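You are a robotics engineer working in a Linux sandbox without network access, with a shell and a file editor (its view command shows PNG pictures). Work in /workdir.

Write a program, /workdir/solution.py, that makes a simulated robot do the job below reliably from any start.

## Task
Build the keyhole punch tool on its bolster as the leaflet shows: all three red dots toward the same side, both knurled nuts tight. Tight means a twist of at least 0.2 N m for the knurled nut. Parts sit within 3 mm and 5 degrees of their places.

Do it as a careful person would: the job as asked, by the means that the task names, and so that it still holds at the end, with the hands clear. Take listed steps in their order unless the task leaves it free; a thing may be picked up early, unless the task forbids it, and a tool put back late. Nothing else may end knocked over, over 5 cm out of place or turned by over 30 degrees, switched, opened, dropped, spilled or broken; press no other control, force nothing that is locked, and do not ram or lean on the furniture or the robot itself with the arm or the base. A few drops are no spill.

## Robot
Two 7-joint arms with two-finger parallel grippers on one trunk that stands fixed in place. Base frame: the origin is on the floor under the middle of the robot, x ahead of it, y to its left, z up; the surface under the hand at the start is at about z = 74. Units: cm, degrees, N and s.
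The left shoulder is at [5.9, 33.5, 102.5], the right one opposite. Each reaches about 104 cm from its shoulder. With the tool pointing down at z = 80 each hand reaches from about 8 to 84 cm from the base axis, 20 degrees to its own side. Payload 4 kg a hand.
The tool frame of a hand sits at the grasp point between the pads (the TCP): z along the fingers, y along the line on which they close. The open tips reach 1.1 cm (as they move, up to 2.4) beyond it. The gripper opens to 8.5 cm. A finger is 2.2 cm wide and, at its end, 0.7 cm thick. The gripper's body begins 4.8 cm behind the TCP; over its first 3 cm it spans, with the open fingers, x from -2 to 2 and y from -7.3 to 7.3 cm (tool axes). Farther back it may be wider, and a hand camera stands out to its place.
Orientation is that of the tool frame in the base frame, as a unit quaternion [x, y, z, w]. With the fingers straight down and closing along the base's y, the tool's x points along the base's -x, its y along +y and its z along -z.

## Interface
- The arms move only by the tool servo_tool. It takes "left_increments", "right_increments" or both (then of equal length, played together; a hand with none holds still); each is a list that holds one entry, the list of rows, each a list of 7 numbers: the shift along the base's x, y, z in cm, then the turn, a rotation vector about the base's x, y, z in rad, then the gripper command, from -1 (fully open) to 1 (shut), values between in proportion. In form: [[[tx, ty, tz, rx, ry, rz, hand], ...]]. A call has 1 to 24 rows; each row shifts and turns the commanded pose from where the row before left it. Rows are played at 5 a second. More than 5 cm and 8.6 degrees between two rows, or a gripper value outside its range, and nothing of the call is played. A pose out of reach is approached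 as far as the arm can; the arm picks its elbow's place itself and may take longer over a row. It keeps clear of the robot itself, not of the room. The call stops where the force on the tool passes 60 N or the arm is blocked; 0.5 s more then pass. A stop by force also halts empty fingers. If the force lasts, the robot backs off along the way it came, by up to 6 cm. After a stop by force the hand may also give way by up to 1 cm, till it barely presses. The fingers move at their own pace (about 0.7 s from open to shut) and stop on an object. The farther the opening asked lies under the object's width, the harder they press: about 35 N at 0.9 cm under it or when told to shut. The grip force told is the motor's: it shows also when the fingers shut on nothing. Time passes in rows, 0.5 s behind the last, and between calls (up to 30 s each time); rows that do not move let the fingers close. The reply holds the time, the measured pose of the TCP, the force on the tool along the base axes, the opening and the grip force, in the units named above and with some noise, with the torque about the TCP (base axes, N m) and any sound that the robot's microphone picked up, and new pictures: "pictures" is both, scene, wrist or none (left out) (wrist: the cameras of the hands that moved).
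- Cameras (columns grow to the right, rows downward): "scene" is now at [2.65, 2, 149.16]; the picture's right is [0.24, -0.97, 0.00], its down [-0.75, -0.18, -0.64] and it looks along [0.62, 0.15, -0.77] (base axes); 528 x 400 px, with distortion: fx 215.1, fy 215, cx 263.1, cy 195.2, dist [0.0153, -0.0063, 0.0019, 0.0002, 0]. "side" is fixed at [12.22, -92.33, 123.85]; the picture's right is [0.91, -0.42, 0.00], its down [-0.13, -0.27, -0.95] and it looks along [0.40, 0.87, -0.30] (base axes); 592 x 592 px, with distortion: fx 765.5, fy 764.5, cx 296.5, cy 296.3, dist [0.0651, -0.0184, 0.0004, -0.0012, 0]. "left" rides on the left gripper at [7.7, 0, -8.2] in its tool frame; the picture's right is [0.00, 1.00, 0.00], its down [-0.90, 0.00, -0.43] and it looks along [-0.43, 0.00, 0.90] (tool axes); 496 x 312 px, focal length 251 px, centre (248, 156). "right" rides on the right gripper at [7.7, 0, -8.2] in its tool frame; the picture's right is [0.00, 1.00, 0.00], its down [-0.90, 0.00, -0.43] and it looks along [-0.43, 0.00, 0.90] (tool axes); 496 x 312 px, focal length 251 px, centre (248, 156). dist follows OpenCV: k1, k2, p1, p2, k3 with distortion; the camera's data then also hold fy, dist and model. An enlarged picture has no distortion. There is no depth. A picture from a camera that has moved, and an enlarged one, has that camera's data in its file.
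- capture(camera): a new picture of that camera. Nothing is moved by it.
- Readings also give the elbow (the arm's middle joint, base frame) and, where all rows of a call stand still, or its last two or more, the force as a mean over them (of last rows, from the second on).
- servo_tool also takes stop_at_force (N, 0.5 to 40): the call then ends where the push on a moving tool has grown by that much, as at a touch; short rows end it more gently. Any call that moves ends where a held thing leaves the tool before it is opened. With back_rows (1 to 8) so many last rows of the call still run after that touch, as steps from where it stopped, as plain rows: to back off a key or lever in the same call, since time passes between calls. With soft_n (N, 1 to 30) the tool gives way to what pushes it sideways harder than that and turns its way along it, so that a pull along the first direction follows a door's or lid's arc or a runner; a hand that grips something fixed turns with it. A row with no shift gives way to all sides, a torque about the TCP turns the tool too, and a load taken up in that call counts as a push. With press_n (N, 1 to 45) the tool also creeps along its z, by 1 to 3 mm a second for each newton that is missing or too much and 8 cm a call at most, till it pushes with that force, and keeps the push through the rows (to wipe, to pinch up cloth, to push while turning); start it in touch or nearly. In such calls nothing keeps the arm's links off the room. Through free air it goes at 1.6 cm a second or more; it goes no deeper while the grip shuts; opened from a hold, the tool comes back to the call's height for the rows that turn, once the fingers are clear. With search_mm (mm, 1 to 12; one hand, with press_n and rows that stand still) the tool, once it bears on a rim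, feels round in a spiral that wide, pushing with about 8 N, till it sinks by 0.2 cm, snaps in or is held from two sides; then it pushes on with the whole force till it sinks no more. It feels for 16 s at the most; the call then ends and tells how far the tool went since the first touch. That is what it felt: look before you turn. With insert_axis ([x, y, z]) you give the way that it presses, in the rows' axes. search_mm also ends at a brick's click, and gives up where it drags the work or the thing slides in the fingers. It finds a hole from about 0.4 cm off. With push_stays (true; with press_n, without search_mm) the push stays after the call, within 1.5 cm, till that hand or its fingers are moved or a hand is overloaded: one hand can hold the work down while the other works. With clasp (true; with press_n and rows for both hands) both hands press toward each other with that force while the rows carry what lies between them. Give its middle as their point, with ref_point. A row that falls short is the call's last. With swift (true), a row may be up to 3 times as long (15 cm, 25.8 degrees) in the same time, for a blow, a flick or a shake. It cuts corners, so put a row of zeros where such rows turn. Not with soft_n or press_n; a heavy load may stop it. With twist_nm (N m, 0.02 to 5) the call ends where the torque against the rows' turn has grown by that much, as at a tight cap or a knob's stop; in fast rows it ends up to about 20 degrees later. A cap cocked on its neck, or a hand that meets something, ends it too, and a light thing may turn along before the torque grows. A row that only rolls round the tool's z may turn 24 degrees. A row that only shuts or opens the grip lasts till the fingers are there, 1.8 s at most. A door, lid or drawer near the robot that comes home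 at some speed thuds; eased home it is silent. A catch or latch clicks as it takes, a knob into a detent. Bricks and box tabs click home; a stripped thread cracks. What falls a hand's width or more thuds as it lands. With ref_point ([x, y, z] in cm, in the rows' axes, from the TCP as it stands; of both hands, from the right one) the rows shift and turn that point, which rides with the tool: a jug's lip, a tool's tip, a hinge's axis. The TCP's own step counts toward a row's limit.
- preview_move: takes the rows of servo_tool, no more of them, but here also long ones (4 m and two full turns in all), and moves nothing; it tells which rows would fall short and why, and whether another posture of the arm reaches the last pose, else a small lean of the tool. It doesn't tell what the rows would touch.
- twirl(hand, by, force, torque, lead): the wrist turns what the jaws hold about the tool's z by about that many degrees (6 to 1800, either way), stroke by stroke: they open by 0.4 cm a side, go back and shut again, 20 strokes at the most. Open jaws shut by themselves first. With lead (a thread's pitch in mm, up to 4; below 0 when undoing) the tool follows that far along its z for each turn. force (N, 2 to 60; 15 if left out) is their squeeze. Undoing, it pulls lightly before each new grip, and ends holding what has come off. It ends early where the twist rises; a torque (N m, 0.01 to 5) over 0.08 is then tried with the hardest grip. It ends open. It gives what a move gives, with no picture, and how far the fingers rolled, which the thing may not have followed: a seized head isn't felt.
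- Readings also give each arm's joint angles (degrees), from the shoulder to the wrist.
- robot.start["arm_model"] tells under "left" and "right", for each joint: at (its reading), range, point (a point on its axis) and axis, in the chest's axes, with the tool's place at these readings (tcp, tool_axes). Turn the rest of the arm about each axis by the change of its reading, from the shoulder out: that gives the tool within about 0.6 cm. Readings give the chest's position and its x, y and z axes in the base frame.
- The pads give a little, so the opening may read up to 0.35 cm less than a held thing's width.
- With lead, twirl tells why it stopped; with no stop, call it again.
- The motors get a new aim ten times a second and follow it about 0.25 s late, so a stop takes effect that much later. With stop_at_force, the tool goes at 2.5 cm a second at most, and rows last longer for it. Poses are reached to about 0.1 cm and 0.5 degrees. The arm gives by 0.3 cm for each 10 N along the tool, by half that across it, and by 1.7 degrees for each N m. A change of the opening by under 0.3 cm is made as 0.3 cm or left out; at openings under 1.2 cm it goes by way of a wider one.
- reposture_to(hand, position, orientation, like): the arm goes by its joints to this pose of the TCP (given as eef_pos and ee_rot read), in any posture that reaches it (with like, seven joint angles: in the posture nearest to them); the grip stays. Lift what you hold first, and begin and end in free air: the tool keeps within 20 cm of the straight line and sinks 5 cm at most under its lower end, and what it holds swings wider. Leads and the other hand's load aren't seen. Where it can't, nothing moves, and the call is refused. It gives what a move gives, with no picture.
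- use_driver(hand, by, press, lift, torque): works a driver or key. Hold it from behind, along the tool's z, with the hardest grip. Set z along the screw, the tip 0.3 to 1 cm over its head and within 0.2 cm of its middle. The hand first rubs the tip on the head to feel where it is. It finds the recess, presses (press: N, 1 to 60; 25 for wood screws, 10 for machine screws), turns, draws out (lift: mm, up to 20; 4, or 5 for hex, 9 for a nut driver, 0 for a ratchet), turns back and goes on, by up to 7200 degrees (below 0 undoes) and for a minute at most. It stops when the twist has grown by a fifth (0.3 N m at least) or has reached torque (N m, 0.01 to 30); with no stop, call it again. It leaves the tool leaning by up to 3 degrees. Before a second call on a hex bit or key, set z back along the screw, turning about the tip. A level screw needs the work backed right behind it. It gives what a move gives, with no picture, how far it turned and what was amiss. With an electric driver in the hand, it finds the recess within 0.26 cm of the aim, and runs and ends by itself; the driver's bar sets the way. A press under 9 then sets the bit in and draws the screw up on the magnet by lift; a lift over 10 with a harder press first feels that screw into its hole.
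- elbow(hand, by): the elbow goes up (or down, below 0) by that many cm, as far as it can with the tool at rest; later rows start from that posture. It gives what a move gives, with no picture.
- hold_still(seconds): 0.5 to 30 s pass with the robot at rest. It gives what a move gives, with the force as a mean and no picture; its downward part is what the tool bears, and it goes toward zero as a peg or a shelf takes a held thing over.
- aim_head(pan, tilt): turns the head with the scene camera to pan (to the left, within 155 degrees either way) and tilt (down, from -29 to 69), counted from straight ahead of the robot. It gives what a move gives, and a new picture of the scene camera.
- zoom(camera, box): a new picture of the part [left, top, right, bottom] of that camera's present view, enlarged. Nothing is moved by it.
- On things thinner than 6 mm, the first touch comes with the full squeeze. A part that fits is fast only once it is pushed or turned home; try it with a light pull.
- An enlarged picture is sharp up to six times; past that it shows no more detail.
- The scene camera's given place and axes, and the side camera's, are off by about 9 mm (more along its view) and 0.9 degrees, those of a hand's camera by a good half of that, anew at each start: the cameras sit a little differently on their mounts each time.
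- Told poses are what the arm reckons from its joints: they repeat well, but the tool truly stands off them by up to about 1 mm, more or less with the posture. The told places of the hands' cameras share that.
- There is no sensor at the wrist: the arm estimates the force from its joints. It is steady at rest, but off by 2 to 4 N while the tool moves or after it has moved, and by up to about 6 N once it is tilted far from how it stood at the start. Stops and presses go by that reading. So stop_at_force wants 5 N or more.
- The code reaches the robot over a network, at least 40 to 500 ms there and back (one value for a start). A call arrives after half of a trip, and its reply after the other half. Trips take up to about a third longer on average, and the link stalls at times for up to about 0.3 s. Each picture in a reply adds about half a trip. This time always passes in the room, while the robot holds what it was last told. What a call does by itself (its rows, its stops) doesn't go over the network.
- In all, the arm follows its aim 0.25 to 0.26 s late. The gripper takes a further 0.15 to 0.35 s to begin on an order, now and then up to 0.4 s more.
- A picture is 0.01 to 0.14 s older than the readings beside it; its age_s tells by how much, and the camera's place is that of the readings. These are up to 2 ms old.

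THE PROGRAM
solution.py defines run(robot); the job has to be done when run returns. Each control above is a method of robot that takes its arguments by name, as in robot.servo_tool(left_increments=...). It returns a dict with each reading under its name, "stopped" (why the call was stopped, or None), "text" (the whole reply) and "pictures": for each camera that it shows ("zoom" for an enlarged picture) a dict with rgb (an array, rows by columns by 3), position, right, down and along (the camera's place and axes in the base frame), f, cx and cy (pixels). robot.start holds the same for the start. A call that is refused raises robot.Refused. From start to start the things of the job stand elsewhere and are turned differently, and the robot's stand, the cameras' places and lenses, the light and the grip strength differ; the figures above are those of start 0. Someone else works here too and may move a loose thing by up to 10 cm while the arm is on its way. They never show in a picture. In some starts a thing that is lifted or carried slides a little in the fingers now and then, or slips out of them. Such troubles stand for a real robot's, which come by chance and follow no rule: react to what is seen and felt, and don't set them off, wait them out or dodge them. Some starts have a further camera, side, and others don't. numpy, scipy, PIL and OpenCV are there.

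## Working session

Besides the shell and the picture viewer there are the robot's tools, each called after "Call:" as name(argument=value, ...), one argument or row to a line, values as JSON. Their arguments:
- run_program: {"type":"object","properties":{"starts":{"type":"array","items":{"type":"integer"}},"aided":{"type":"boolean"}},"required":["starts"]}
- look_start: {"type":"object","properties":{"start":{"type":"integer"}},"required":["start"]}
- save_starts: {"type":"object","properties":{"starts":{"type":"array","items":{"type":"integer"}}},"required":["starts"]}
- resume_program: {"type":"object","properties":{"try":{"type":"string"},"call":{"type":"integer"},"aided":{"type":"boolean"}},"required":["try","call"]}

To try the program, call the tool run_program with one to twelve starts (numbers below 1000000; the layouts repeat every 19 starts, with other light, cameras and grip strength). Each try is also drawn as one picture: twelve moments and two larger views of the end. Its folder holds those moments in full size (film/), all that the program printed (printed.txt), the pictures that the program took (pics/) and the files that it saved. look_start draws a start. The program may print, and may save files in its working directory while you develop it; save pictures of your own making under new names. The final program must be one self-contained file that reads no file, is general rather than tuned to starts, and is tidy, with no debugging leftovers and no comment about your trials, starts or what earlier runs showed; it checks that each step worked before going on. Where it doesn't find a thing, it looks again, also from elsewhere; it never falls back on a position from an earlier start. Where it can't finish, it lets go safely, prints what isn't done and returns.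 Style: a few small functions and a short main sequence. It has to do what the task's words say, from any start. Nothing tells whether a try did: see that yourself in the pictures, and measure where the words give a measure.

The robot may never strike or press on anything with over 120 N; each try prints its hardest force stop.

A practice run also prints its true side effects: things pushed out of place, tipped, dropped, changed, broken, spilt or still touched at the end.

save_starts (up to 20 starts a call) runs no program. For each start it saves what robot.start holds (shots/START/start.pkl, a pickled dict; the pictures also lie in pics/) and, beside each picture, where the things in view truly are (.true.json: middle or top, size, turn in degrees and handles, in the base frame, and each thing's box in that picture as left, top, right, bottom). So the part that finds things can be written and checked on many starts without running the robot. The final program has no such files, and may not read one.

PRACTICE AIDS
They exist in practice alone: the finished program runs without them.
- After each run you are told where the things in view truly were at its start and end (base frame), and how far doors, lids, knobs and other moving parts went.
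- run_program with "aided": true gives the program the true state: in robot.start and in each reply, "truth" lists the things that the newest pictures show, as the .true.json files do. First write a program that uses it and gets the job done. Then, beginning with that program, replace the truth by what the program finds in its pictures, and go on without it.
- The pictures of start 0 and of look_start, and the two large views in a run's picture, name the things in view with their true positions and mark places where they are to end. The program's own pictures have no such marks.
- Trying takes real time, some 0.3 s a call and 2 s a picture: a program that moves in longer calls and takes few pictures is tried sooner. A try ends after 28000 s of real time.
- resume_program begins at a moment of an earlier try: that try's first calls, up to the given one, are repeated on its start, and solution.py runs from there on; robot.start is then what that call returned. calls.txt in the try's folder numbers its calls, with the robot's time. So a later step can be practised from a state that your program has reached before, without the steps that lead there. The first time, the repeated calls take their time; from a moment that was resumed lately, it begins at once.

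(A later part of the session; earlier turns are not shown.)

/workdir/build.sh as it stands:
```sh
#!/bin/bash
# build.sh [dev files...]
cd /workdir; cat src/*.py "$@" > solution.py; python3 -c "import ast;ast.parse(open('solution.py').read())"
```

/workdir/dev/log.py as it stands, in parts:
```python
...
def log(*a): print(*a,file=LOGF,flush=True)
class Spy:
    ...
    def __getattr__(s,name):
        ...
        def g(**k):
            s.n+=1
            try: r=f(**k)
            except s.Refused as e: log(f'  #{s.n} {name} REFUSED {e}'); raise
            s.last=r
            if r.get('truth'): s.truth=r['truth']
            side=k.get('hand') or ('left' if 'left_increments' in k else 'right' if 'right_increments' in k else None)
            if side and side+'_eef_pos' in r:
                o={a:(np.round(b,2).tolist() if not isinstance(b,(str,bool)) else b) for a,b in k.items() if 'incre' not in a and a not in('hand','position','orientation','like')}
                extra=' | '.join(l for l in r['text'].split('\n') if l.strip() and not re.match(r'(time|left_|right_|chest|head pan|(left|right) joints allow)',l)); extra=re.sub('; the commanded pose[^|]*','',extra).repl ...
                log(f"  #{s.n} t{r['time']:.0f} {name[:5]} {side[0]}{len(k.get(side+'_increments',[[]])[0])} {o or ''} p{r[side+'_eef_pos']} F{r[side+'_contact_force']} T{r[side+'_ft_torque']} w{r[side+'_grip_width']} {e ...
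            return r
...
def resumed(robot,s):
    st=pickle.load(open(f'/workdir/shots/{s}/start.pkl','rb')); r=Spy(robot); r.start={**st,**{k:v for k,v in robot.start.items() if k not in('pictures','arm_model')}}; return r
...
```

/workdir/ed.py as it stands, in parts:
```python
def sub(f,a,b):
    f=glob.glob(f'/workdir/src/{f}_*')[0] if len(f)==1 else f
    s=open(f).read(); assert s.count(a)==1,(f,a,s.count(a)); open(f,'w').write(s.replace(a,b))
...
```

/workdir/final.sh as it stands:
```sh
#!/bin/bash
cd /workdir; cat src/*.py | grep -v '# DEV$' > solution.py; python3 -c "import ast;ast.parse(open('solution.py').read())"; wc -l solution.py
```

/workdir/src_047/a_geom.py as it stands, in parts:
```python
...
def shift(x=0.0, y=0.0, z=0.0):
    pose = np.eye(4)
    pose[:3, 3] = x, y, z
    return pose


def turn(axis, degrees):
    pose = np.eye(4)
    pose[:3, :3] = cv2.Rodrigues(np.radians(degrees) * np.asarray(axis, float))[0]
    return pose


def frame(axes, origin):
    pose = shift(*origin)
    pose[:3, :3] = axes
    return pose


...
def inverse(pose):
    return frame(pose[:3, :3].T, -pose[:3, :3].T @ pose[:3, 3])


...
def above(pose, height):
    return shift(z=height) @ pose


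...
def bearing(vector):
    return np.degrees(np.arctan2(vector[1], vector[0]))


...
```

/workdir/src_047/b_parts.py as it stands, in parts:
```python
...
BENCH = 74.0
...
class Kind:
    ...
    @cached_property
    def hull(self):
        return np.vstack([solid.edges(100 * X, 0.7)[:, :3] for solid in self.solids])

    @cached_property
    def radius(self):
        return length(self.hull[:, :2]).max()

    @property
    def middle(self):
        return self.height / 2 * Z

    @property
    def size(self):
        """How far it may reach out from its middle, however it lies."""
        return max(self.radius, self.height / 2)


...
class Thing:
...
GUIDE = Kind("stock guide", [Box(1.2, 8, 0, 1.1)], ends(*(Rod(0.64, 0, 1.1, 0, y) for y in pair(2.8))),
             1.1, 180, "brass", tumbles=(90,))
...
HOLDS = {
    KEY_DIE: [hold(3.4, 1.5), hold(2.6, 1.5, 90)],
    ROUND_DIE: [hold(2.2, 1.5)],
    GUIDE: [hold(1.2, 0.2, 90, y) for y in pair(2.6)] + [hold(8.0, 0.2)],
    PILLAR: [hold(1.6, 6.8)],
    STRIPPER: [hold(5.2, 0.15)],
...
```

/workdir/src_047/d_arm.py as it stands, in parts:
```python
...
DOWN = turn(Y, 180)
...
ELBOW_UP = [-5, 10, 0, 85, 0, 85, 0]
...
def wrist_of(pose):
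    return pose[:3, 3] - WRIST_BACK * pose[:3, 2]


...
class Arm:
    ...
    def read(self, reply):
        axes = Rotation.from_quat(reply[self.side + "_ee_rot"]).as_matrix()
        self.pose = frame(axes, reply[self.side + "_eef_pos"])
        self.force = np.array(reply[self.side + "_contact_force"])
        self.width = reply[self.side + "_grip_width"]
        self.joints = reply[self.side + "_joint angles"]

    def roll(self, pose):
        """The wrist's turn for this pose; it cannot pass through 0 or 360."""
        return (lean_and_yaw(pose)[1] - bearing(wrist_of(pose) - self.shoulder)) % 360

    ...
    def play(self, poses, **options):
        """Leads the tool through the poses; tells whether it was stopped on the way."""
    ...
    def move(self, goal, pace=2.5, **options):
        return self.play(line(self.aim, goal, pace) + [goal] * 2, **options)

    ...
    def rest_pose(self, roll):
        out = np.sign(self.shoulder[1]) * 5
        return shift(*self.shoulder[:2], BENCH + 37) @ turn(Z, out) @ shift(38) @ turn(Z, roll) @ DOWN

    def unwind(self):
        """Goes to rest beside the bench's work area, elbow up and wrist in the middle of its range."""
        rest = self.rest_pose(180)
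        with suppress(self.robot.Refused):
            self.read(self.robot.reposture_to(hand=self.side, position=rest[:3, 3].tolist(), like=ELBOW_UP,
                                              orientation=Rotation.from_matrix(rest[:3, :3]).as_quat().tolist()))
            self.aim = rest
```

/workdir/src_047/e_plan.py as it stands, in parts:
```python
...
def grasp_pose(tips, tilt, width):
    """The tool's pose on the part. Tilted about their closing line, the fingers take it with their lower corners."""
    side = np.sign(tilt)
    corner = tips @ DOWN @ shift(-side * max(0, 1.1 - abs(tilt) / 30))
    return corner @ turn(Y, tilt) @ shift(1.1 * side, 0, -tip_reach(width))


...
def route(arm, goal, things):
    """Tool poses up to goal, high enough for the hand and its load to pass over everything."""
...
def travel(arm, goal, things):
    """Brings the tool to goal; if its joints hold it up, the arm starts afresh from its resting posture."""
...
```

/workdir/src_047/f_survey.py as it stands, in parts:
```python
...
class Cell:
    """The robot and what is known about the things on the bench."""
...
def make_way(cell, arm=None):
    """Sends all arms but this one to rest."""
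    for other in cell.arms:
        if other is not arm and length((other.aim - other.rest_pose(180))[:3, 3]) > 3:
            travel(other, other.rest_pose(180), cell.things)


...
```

```bash
cd /workdir && cat ed.py
python3 - <<'EOF'
from ed import *
sub('d', '''    def unwind(self):
        """Goes to rest beside the bench's work area, elbow up and wrist in the middle of its range."""
        rest = self.rest_pose(180)
        with suppress(self.robot.Refused):
            self.read(self.robot.reposture_to(hand=self.side, position=rest[:3, 3].tolist(), like=ELBOW_UP,
                                              orientation=Rotation.from_matrix(rest[:3, :3]).as_quat().tolist()))
            self.aim = rest
''', '''    def reposture(self, pose, like):
        """Goes to the pose by the joints, in the posture nearest to like; tells whether it could."""
        with suppress(self.robot.Refused):
            self.read(self.robot.reposture_to(hand=self.side, position=pose[:3, 3].tolist(), like=like,
                                              orientation=Rotation.from_matrix(pose[:3, :3]).as_quat().tolist()))
            self.aim = pose
            return True
        return False

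    def unwind(self):
        """Goes to rest beside the work area, elbow up. A flipped wrist is turned back while it is nearly straight."""
        rest = self.rest_pose(180)
        if not self.reposture(rest, ELBOW_UP) or self.flipped:
            straight = shift(*wrist_of(rest)) @ turn(Y, -75) @ shift(*-wrist_of(rest)) @ rest
            for pose in (rest, straight):
                self.reposture(pose, self.joints)
            for pose in (straight, rest):
                self.reposture(pose, ELBOW_UP)
''')
sub('d', '''    def roll(self, pose):
''', '''    @property
    def flipped(self):
        """Whether the forearm has turned over and the wrist bends backward, which shifts the range of its roll."""
        return abs(self.joints[4]) > 90 and self.joints[5] < 0

    def roll(self, pose):
''')
EOF
sed -n 148,166p src/e_plan.py
```

```text
def sub(f,a,b):
    f=glob.glob(f'/workdir/src/{f}_*')[0] if len(f)==1 else f
    s=open(f).read(); assert s.count(a)==1,(f,a,s.count(a)); open(f,'w').write(s.replace(a,b))
def cut(f,a,b,new):
    f=glob.glob(f'/workdir/src/{f}_*')[0] if len(f)==1 else f
    s=open(f).read(); i=s.index(a); j=s.index(b,i) if b else len(s); open(f,'w').write(s[:i]+new+s[j:])
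import glob
            break
    return line(arm.aim, up) + way + line(over, goal) + [goal] * 2


def travel(arm, goal, things):
    """Brings the tool to goal; if its joints hold it up, the arm starts afresh from its resting posture."""
    if arm.play(route(arm, goal, things)):
        log('HELD UP')  # DEV
        arm.move(above(arm.aim, max(0, BENCH + 30 - arm.aim[2, 3])))
        arm.unwind()
        if arm.play(route(arm, goal, things)):
            raise Trouble("the arm was held up on its way")
    if abs(arm.joints[2]) > 35:
        arm.read(arm.robot.elbow(hand=arm.side, by=20))
        arm.play([arm.aim] * 2)
```

```bash
cd /workdir && python3 - <<'EOF'
from ed import *
sub('e', '''    if arm.play(route(arm, goal, things)):
        log('HELD UP')  # DEV
        arm.move(above(arm.aim, max(0, BENCH + 30 - arm.aim[2, 3])))
''', '''    if arm.play(route(arm, goal, things)) or arm.flipped:
        log('HELD UP', arm.joints)  # DEV
        off_end = turn(Z, arm.roll_sense * (np.clip(arm.joints[-1], -150, 150) - arm.joints[-1]))
        arm.move(above(arm.aim @ off_end, max(0, BENCH + 30 - arm.aim[2, 3])))
''')
EOF
sed -i "s/ w{r\[side+'_grip_width'\]} / w{r[side+'_grip_width']} j{np.round(r[side+'_joint angles']).astype(int).tolist()} /" dev/log.py
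cat > dev/e21.py <<'EOF'

def run(robot):
    robot = resumed(robot, 8); cell = Cell(robot)
    a = cell.arms[1]
    a.opening = 7.0
    a.load = Thing(GUIDE, inverse(grasp_pose(HOLDS[GUIDE][2].tips, 0, 8)))
    print('start', a.joints, a.pose[:3, 3], a.flipped, a.roll_sense)
    goal = shift(57.96, 9.34, 84.3) @ turn(Z, 16) @ frame(Rotation.from_quat([0.801, 0.598, 0, 0]).as_matrix(), (0, 0, 0))
    try:
        travel(a, goal, [])
    except Stuck as e:
        print(e)
    print(a.joints, a.pose[:3, 3])
EOF
./build.sh dev/log.py dev/e21.py
```

```text
(no output)
```

Call:
resume_program(
  try="047_start84",
  call=167,
  aided=true,
)

```text
start 84: the program ran to its end; ended at 524 s after 8 calls; force stops 0; side effects: press strip0 is still touched; picture: runs/051_start84/film.png
truly, at the start (base frame, cm): keyhole die middle [58.4, -15.8, 77.9], turned -88.0 degrees; keyhole punch middle [43.0, 6.3, 76.5], turned -95.0 degrees; stripper plate middle [53.3, 44.4, 74.4], turned -7.0 degrees; punch plate middle [72.2, 16.8, 75.9], turned 100.0 degrees; shank plate middle [77.1, 41.0, 75.9], turned -9.0 degrees; guide pillar middle [72.4, -3.8, 79.0], turned -88.0 degrees; round die middle [58.0, -4.2, 77.9], turned -88.0 degrees; stock guide middle [43.2, 16.6, 74.5], turned -124.0 degrees; die spring middle [65.2, -4.0, 78.3], turned -88.0 degrees; round punch middle [49.7, -15.2, 76.5], turned 9.0 degrees; guide pillar middle [72.6, -9.6, 79.0], turned -88.0 degrees; round die middle [58.2, -10.0, 77.9], turned -88.0 degrees; stock guide middle [78.5, 18.1, 74.5], turned 1.0 degrees; die spring middle [65.4, -9.8, 78.3], turned -88.0 degrees; round punch middle [49.7, 8.3, 76.5], turned -172.0 degrees; knurled nut middle [58.5, -21.6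, 77.4], turned -88.0 degrees
truly, at the end (base frame, cm): keyhole die middle [58.0, 14.5, 76.5], turned -90.0 degrees; keyhole punch middle [43.0, 6.3, 76.5], turned -95.0 degrees; stripper plate middle [53.3, 44.4, 74.4], turned -7.0 degrees; punch plate middle [72.2, 16.8, 75.9], turned 100.0 degrees; shank plate middle [77.1, 41.0, 75.9], turned -9.0 degrees; guide pillar middle [72.4, -3.8, 79.0], turned -88.0 degrees; round die middle [58.0, 17.7, 76.5], turned -135.0 degrees; stock guide middle [66.7, -6.0, 99.9], turned -114.0 degrees; die spring middle [65.2, -4.0, 78.3], turned -88.0 degrees; round punch middle [49.7, -15.2, 76.5], turned 9.0 degrees; guide pillar middle [72.6, -9.6, 79.0], turned -88.0 degrees; round die middle [58.0, 11.3, 76.5], turned -136.0 degrees; stock guide middle [58.0, 19.7, 77.3], turned -90.0 degrees; die spring middle [65.4, -9.8, 78.3], turned -88.0 degrees; round punch middle [49.7, 8.3, 76.5], turned -172.0 degrees; knurled nut middle [58.5, -21.6, 77.4], turned -88.0 degrees
start [23.8, 83.6, -100.1, 53.6, -89.5, -102.0, 175.6] [51.05 12.6  83.99] False -1.0
the arm was held up on its way
[-1.4, 64.1, -94.3, 69.3, -89.5, -93.5, 175.4] [ 66.19  -6.01 100.83]
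```

```bash
cd /workdir && cut -c1-480 runs/051_start84/log.txt
```

```text
  #1 t505 servo r12  p[51.07, 12.6, 83.98] F[-0.2, 1.0, -1.1] T[-0.12, 0.09, -0.05] w8.01 j[24, 84, -100, 54, -90, -102, 176] right hand out of reach, approached as far as the arm can: row 4 (row 4: joint 7 at its end (1 is at the shoulder); short by 1.0 cm and 2.0 degrees)
HELD UP [23.8, 83.5, -100.0, 53.5, -89.6, -101.9, 175.7]
  #2 t508 servo r13  p[51.03, 12.65, 104.03] F[-0.7, -0.8, -1.3] T[0.04, 0.01, -0.08] w8.01 j[36, 65, -95, 23, -96, -115, 167] 
  #3 reposture_to REFUSED it found no way there; nothing moved
  #4 t514 repos r0  p[43.53, -36.8, 111.01] F[1.0, 0.3, -1.6] T[-0.18, 0.15, 0.06] w8.01 j[-56, 42, -103, 84, -138, -103, 136] 
  #5 t518 repos r0  p[73.51, -36.7, 133.98] F[0.4, 0.5, -2.9] T[0.05, -0.35, -0.08] w8.01 j[-57, 37, -97, 83, -88, -42, 119] 
  #6 reposture_to REFUSED it found no way there; nothing moved
  #7 reposture_to REFUSED it found no way there; nothing moved
  #8 t524 servo r24  p[66.19, -6.01, 100.83] F[-0.6, -0.4, -0.4] T[0.04, 0.07, 0.18] w8.01 j[-1, 64, -94, 69, -90, -94, 175] right hand out of reach, approached as far as the arm can: row 19 (row 19: joint 7 at its end (1 is at the shoulder); short by 0.6 cm and 1.0 degrees)
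```

```bash
cd /workdir && python3 - <<'EOF'
from ed import *
sub('d', "self.reposture(pose, self.joints)", "self.reposture(pose, [*ELBOW_UP[:4], *self.joints[4:]])")
EOF
./build.sh dev/log.py dev/e21.py
```

```text
(no output)
```

Call:
resume_program(
  try="047_start84",
  call=167,
  aided=true,
)

```text
start 84: the program ran to its end; ended at 536 s after 8 calls; force stops 0; side effects: none; picture: runs/052_start84/film.png
truly, at the start (base frame, cm): keyhole die middle [58.4, -15.8, 77.9], turned -88.0 degrees; keyhole punch middle [43.0, 6.3, 76.5], turned -95.0 degrees; stripper plate middle [53.3, 44.4, 74.4], turned -7.0 degrees; punch plate middle [72.2, 16.8, 75.9], turned 100.0 degrees; shank plate middle [77.1, 41.0, 75.9], turned -9.0 degrees; guide pillar middle [72.4, -3.8, 79.0], turned -88.0 degrees; round die middle [58.0, -4.2, 77.9], turned -88.0 degrees; stock guide middle [43.2, 16.6, 74.5], turned -124.0 degrees; die spring middle [65.2, -4.0, 78.3], turned -88.0 degrees; round punch middle [49.7, -15.2, 76.5], turned 9.0 degrees; guide pillar middle [72.6, -9.6, 79.0], turned -88.0 degrees; round die middle [58.2, -10.0, 77.9], turned -88.0 degrees; stock guide middle [78.5, 18.1, 74.5], turned 1.0 degrees; die spring middle [65.4, -9.8, 78.3], turned -88.0 degrees; round punch middle [49.7, 8.3, 76.5], turned -172.0 degrees; knurled nut middle [58.5, -21.6, 77.4], turned -88.0 degrees
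truly, at the end (base frame, cm): keyhole die middle [58.0, 14.5, 76.5], turned -90.0 degrees; keyhole punch middle [43.0, 6.3, 76.5], turned -95.0 degrees; stripper plate middle [53.3, 44.4, 74.4], turned -7.0 degrees; punch plate middle [72.2, 16.8, 75.9], turned 100.0 degrees; shank plate middle [77.1, 41.0, 75.9], turned -9.0 degrees; guide pillar middle [72.4, -3.8, 79.0], turned -88.0 degrees; round die middle [58.0, 17.7, 76.5], turned -135.0 degrees; stock guide middle [48.3, -36.7, 75.0], turned -141.0 degrees; die spring middle [65.2, -4.0, 78.3], turned -88.0 degrees; round punch middle [49.7, -15.2, 76.5], turned 9.0 degrees; guide pillar middle [72.6, -9.6, 79.0], turned -88.0 degrees; round die middle [58.0, 11.3, 76.5], turned -136.0 degrees; stock guide middle [58.0, 19.7, 77.3], turned -90.0 degrees; die spring middle [65.4, -9.8, 78.3], turned -88.0 degrees; round punch middle [49.7, 8.3, 76.5], turned -172.0 degrees; knurled nut middle [58.5, -21.6, 77.4], turned -88.0 degrees
start [23.8, 83.6, -100.1, 53.6, -89.5, -102.0, 175.6] [51.05 12.6  83.99] False -1.0
the stock guide slipped out of the fingers
[32.9, 62.1, -19.7, 43.4, 17.9, 76.8, 42.8] [57.93  9.27 84.27]
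```

```bash
cd /workdir && cut -c1-380 runs/052_start84/log.txt
```

```text
  #1 t505 servo r12  p[51.07, 12.6, 83.98] F[-0.2, 1.0, -1.1] T[-0.12, 0.1, -0.06] w8.01 j[24, 84, -100, 54, -90, -102, 176] right hand out of reach, approached as far as the arm can: row 4 (row 4: joint 7 at its end (1 is at the shoulder); short by 1.0 cm and 2.0 degrees)
HELD UP [23.8, 83.5, -100.0, 53.5, -89.6, -101.9, 175.7]
  #2 t509 servo r13  p[51.06, 12.69, 104.04] F[-0.4, -0.9, -1.5] T[0.06, 0.06, -0.02] w8.01 j[36, 65, -95, 22, -95, -116, 168] 
  #3 reposture_to REFUSED it found no way there; nothing moved
  #4 t514 repos r0  p[45.65, -35.02, 111.87] F[-1.1, 0.1, -0.9] T[-0.18, -0.01, -0.05] w7.04 j[-48, 22, -68, 79, -159, -92, 163] heard: thud | stopped (right hand): the held thing left the tool
  #5 t519 repos r0  p[73.46, -36.71, 133.97] F[0.9, 0.6, -1.4] T[-0.03, -0.25, 0.15] w7.04 j[-48, 15, -56, 84, -137, -15, 143] 
  #6 t526 repos r0  p[73.49, -36.71, 133.93] F[0.9, 1.3, -0.9] T[0.06, -0.18, -0.15] w7.04 j[24, 9, 36, 86, -52, 16, 44] 
  #7 t530 repos r0  p[43.53, -36.75, 111.03] F[-0.5, 0.0, -0.3] T[0.11, 0.04, 0.01] w7.04 j[-5, 9, 1, 85, 0, 86, 1] 
  #8 t536 servo r23  p[57.93, 9.27, 84.27] F[-0.4, -1.0, -0.4] T[0.09, -0.02, 0.09] w7.04 j[33, 62, -20, 43, 18, 77, 43] 
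```

```bash
cd /workdir && python3 - <<'EOF'
from ed import *
sub('d', "abs(self.joints[4]) > 90 and", "abs(self.joints[4]) > 60 and")
sub('e', "or arm.flipped:", "or (arm.flipped and not arm.load):")
EOF
sed -n 64,86p runs/048_start84/log.txt | cut -c1-200; ls runs/048_start84 | tr '\n' ' ' | cut -c1-700; cat mont.py | head -20; grep -h "met something" runs/0[34]*/printed.txt | sort | uniq -c
```

```text
===== keyhole die to seat [57.94 14.52 75.4 ] right 3.4 2.6 up 1.0 1.0 lean 7 7
  #60 t238 servo r23  p[60.94, -17.25, 88.71] F[-0.2, -1.0, -0.8] T[0.2, 0.03, 0.05] w8.52 
look1 [-0.04 -0.05  0.  ] [-0.    0.01  0.07] 0.8
   [v008 call 61]
  #62 t241 servo r6  p[60.93, -17.26, 84.76] F[-0.5, 0.2, 1.3] T[-0.03, 0.1, -0.07] w3.6 
look2 [0.01 0.03 0.  ] [-0.    0.02 -0.  ] 0.85 [ 60.96 -17.23  76.8 ]
   [v009 call 63]
  #64 t246 servo r14 {'stop_at_force': 8} p[60.93, -17.33, 80.73] F[0.4, -0.3, 0.8] T[0.08, 0.07, 0.12] w3.6 
  #65 t248 servo r3  p[60.95, -17.3, 80.77] F[0.0, 0.7, 0.0] T[0.05, 0.03, 0.05] w2.6 
  #66 t250 servo r8  p[60.9, -17.34, 84.29] F[-0.7, 0.0, -3.3] T[-0.07, 0.01, 0.05] w2.6 
  #67 t255 servo r19  p[57.96, 14.48, 82.77] F[0.2, 0.3, -0.2] T[0.01, 0.14, 0.1] w2.6 
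held [ 0.  0. -0.] 0.76 [-0.02  0.   -0.04] 0.72 [-0.03  0.   -0.03] 0.68 0.7
   [v010 call 68]
base [ 0.03 -0.01 -0.02] [ 0. -0. -0.] 0.81
   [v011 call 69]
  #70 t259 servo r6 {'stop_at_force': 10} p[57.96, 14.47, 81.2] F[-0.5, 0.6, 0.0] T[-0.12, -0.03, -0.03] w2.6 
  #71 t262 servo r10 {'stop_at_force': 8} p[57.96, 14.49, 79.36] F[-1.7, 0.2, 3.9] T[-0.15, -0.03, 0.12] w2.6 
home [ 0.02 -0.02  0.01]
  #72 t265 servo r3  p[57.95, 14.48, 79.37] F[-0.8, 0.7, 1.0] T[-0.07, -0.12, 0.12] w3.43 
  #73 t267 servo r8  p[57.97, 14.45, 84.29] F[-0.7, -0.1, -1.9] T[0.08, -0.24, -0.03] w3.43 
done [-0.01 -0.04  0.  ] [ 0.    0.02 -0.1 ] 0.89
   [v012 call 74]
===== round die to seat [57.93 17.72 75.4 ] left 1.8 2.2 up 1.0 1.0 lean 0 0
calls.txt film film.png final.png log.txt pics printed.txt solution.py state105.pkl state121.pkl state138.pkl state40.pkl state48.pkl state74.pkl state90.pkl v001_look1.jpg v002_look2.jpg v003_insp8.jpg v004_insp8.jpg v005_insp2.jpg v006_insp2.jpg v007_insp2.jpg v008_look1.jpg v009_look2.jpg v010_held.jpg v011_base.jpg v012_done.jpg v013_look1.jpg v014_look2.jpg v015_held.jpg v016_base.jpg v017_done.jpg v018_look1.jpg v019_look2.jpg v020_held.jpg v021_base.jpg v022_done.jpg v023_look1.jpg v024_look2.jpg v025_held.jpg v026_base.jpg v027_done.jpg v028_look1.jpg v029_look2.jpg v030_held.jpg v031_base.jpg v032_done.jpg views.pkl 
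import sys,cv2,numpy as np
# usage: mont.py out cols scale files...
out,cols,sc=sys.argv[1],int(sys.argv[2]),float(sys.argv[3])
import os
if os.path.exists(out): os.remove(out)
ims=[]
for f in sys.argv[4:]:
    im=cv2.imread(f)
    im=cv2.resize(im,None,fx=sc,fy=sc,interpolation=cv2.INTER_CUBIC if sc>1 else cv2.INTER_AREA)
    cv2.putText(im,f.split('/')[-1][:-4],(3,12),0,0.4,(0,255,255),1)
    ims.append(im)
h=max(i.shape[0] for i in ims);w=max(i.shape[1] for i in ims)
rows=(len(ims)+cols-1)//cols
M=np.zeros((rows*h,cols*w,3),np.uint8)
for k,im in enumerate(ims):
    M[k//cols*h:k//cols*h+im.shape[0],k%cols*w:k%cols*w+im.shape[1]]=im
cv2.imwrite(out,M)
      1 Trying again, as the fingers met something beside the keyhole die.
      2 Trying again, as the fingers met something beside the knurled nut.
      1 Trying again, as the fingers met something beside the stripper plate.
```

```bash
cd /workdir && cat > dev/e22.py <<'EOF'

def run(robot):
    robot = resumed(robot, 8); cell = Cell(robot)
    a = cell.arms[1]
    goal = shift(43.1, 16.6, 88.4) @ turn(Z, -18) @ frame(Rotation.from_quat([0.801, 0.598, 0, 0]).as_matrix(), (0, 0, 0))
    travel(a, goal, [])
    print(a.joints, a.pose[:3, 3])
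    make_way(cell)
    for a in cell.arms:
        for s5, s7, roll in ((1, 1, 100), (1, 1, 260), (-1, 1, 260), (1, -1, 100), (-1, -1, 260)):
            rest = a.rest_pose(180)
            straight = shift(*wrist_of(rest)) @ turn(Y, -75) @ shift(*-wrist_of(rest)) @ rest
            twin = [-5, 10, 0, 85, 170 * s5, -85, 170 * s7]
            ok = [a.reposture(straight, ELBOW_UP), a.reposture(straight, twin), a.reposture(rest, twin)]
            j0 = np.round(a.joints)
            try:
                travel(a, shift(58, 0, 95) @ turn(Z, roll + bearing(np.array([58, 0, 0]) - a.shoulder)) @ DOWN, [])
            except Stuck as e:
                print(e)
            print(a.side, ok, j0, '->', np.round(a.joints), a.pose[:3, 3])
            make_way(cell)
EOF
./build.sh dev/log.py dev/e22.py; cat dev/slip.py
```

```text
# fake slips during carries
_transfer=transfer
RNG=[None]; FAKE=dict(at=None,count=0,seen=set())
def transfer(cell,part,plan):
    if RNG[0] is None: RNG[0]=np.random.default_rng(int(abs(cell.arms[0].camera_error[0,3])*1e6))
    FAKE['at']=RNG[0].uniform(.1,.95) if plan.goal.seat and plan.goal.seat not in FAKE['seen'] and RNG[0].uniform()<.3 and FAKE['count']<6 else None
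    FAKE['seen'].add(plan.goal.seat)
    try: _transfer(cell,part,plan)
    finally: FAKE['at']=None
_travel=travel
def travel(arm,goal,things):
    if arm.load and FAKE['at']:
        way=route(arm,goal,things); n=max(2,int(FAKE['at']*(len(way)-4))); FAKE['at']=None; FAKE['count']+=1
        first=max(0,n-18); arm.play(way[:first]) if first else None
        P=[arm.aim]+way[first:n+4]; g=lambda o:float(np.clip(1-2*o/FULL_OPENING,-1,1))
        rows=[[*(b-a)[:3,3].tolist(),*np.radians(rotation_between(a,b)).tolist(),g(arm.opening if i<len(P)-5 else arm.width+.6)] for i,(a,b) in enumerate(zip(P,P[1:]))]
        arm.read(arm.robot.servo_tool(**{arm.side+'_increments':[rows]})); arm.aim=arm.pose
        log('FAKE',arm.load.kind.name,(arm.pose@arm.load.pose)[:3,3])
        arm.play([arm.aim]*3)
    _travel(arm,goal,things)
_advance=advance; DRAGGED=[0]; DRAG_RATE=.35
def advance(cell,seat):
    if cell.missing(seat.kind) and FAKE['count']>DRAGGED[0]:
        DRAGGED[0]=FAKE['count']; part=search(cell,seat.kind); cell.things.append(part)
        if RNG[0].uniform()<DRAG_RATE and not(upright(part.pose) and part.kind in TRAY_HOLES) and length((part.place-cell.goal(seat).pose[:3,3])[:2])>2: return drag(cell,part)
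    _advance(cell,seat)
```

Call:
resume_program(
  try="047_start84",
  call=157,
  aided=true,
)

```text
start 84: the program ran to its end; ended at 857 s after 78 calls; force stops 0; side effects: none; picture: runs/053_start84/film.png
truly, at the start (base frame, cm): keyhole die middle [58.4, -15.8, 77.9], turned -88.0 degrees; keyhole punch middle [43.0, 6.3, 76.5], turned -95.0 degrees; stripper plate middle [53.3, 44.4, 74.4], turned -7.0 degrees; punch plate middle [72.2, 16.8, 75.9], turned 100.0 degrees; shank plate middle [77.1, 41.0, 75.9], turned -9.0 degrees; guide pillar middle [72.4, -3.8, 79.0], turned -88.0 degrees; round die middle [58.0, -4.2, 77.9], turned -88.0 degrees; stock guide middle [43.2, 16.6, 74.5], turned -124.0 degrees; die spring middle [65.2, -4.0, 78.3], turned -88.0 degrees; round punch middle [49.7, -15.2, 76.5], turned 9.0 degrees; guide pillar middle [72.6, -9.6, 79.0], turned -88.0 degrees; round die middle [58.2, -10.0, 77.9], turned -88.0 degrees; stock guide middle [78.5, 18.1, 74.5], turned 1.0 degrees; die spring middle [65.4, -9.8, 78.3], turned -88.0 degrees; round punch middle [49.7, 8.3, 76.5], turned -172.0 degrees; knurled nut middle [58.5, -21.6, 77.4], turned -88.0 degrees
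truly, at the end (base frame, cm): keyhole die middle [58.0, 14.5, 76.5], turned -90.0 degrees; keyhole punch middle [43.0, 6.3, 76.5], turned -95.0 degrees; stripper plate middle [53.3, 44.4, 74.4], turned -7.0 degrees; punch plate middle [72.2, 16.8, 75.9], turned 100.0 degrees; shank plate middle [77.1, 41.0, 75.9], turned -9.0 degrees; guide pillar middle [72.4, -3.8, 79.0], turned -88.0 degrees; round die middle [58.0, 17.7, 76.5], turned -135.0 degrees; stock guide middle [43.2, 16.6, 74.5], turned -124.0 degrees; die spring middle [65.2, -4.0, 78.3], turned -88.0 degrees; round punch middle [49.7, -15.2, 76.5], turned 9.0 degrees; guide pillar middle [72.6, -9.6, 79.0], turned -88.0 degrees; round die middle [58.0, 11.3, 76.5], turned -136.0 degrees; stock guide middle [58.0, 19.7, 77.3], turned -90.0 degrees; die spring middle [65.4, -9.8, 78.3], turned -88.0 degrees; round punch middle [49.7, 8.3, 76.5], turned -172.0 degrees; knurled nut middle [58.5, -21.6, 77.4], turned -88.0 degrees
[45.6, 51.3, -17.8, 58.7, 14.7, 71.8, -6.1] [43.08 16.62 88.4 ]
left [True, True, True] [-10.   9.  -5.  85.   1.  86.   0.] -> [ 22.  49. -27.  53.  20.  82.  70.] [57.9  -0.02 95.04]
left [True, True, True] [-9.  9. -4. 85.  1. 86.  0.] -> [ 32.  47.  -1.  53.   0.  80. -80.] [57.99  0.06 95.07]
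left [True, True, True] [ -30.   11.  -30.   84. -175.  -87.  175.] -> [ 34.  46.   3.  54.  -2.  80. -78.] [57.95 -0.01 94.99]
left [True, True, True] [  21.    9.   32.   86.  175.  -86. -173.] -> [ 23.  49. -25.  53.  19.  82.  70.] [57.94 -0.03 94.96]
left [True, True, True] [-11.   9.  -6.  85.   1.  86.   0.] -> [ 33.  46.   0.  54.  -0.  80. -79.] [57.9   0.03 95.05]
right [True, True, True] [-8.  9. -3. 85.  0. 86.  0.] -> [ 32.  47.  -1.  53.   0.  80. -80.] [57.99 -0.   95.07]
right [True, True, True] [-9.  9. -4. 85.  1. 86.  0.] -> [ 21.  49. -28.  53.  21.  82.  69.] [57.95 -0.03 95.  ]
right [True, True, True] [ -29.   10.  -29.   84. -175.  -86.  175.] -> [ 22.  49. -26.  53.  19.  82.  70.] [57.94 -0.01 94.98]
right [True, True, True] [  24.    9.   36.   86.  174.  -86. -173.] -> [ 34.  47.   3.  53.  -2.  80. -78.] [57.96 -0.02 95.05]
right [True, True, True] [-8.  9. -2. 85.  0. 86.  1.] -> [ 22.  49. -27.  53.  20.  82.  70.] [57.96  0.   95.01]
```

```bash
cd /workdir; sed -i 's/DRAG_RATE=.35/DRAG_RATE=0/; s/FAKE\[.count.\]<6/FAKE["count"]<4/' dev/slip.py && cat > dev/notight.py <<'EOF'

def tighten(cell):
    cell.tight = [1, 2]
EOF
./build.sh dev/log.py dev/slip.py dev/notight.py
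```

```text
(no output)
```

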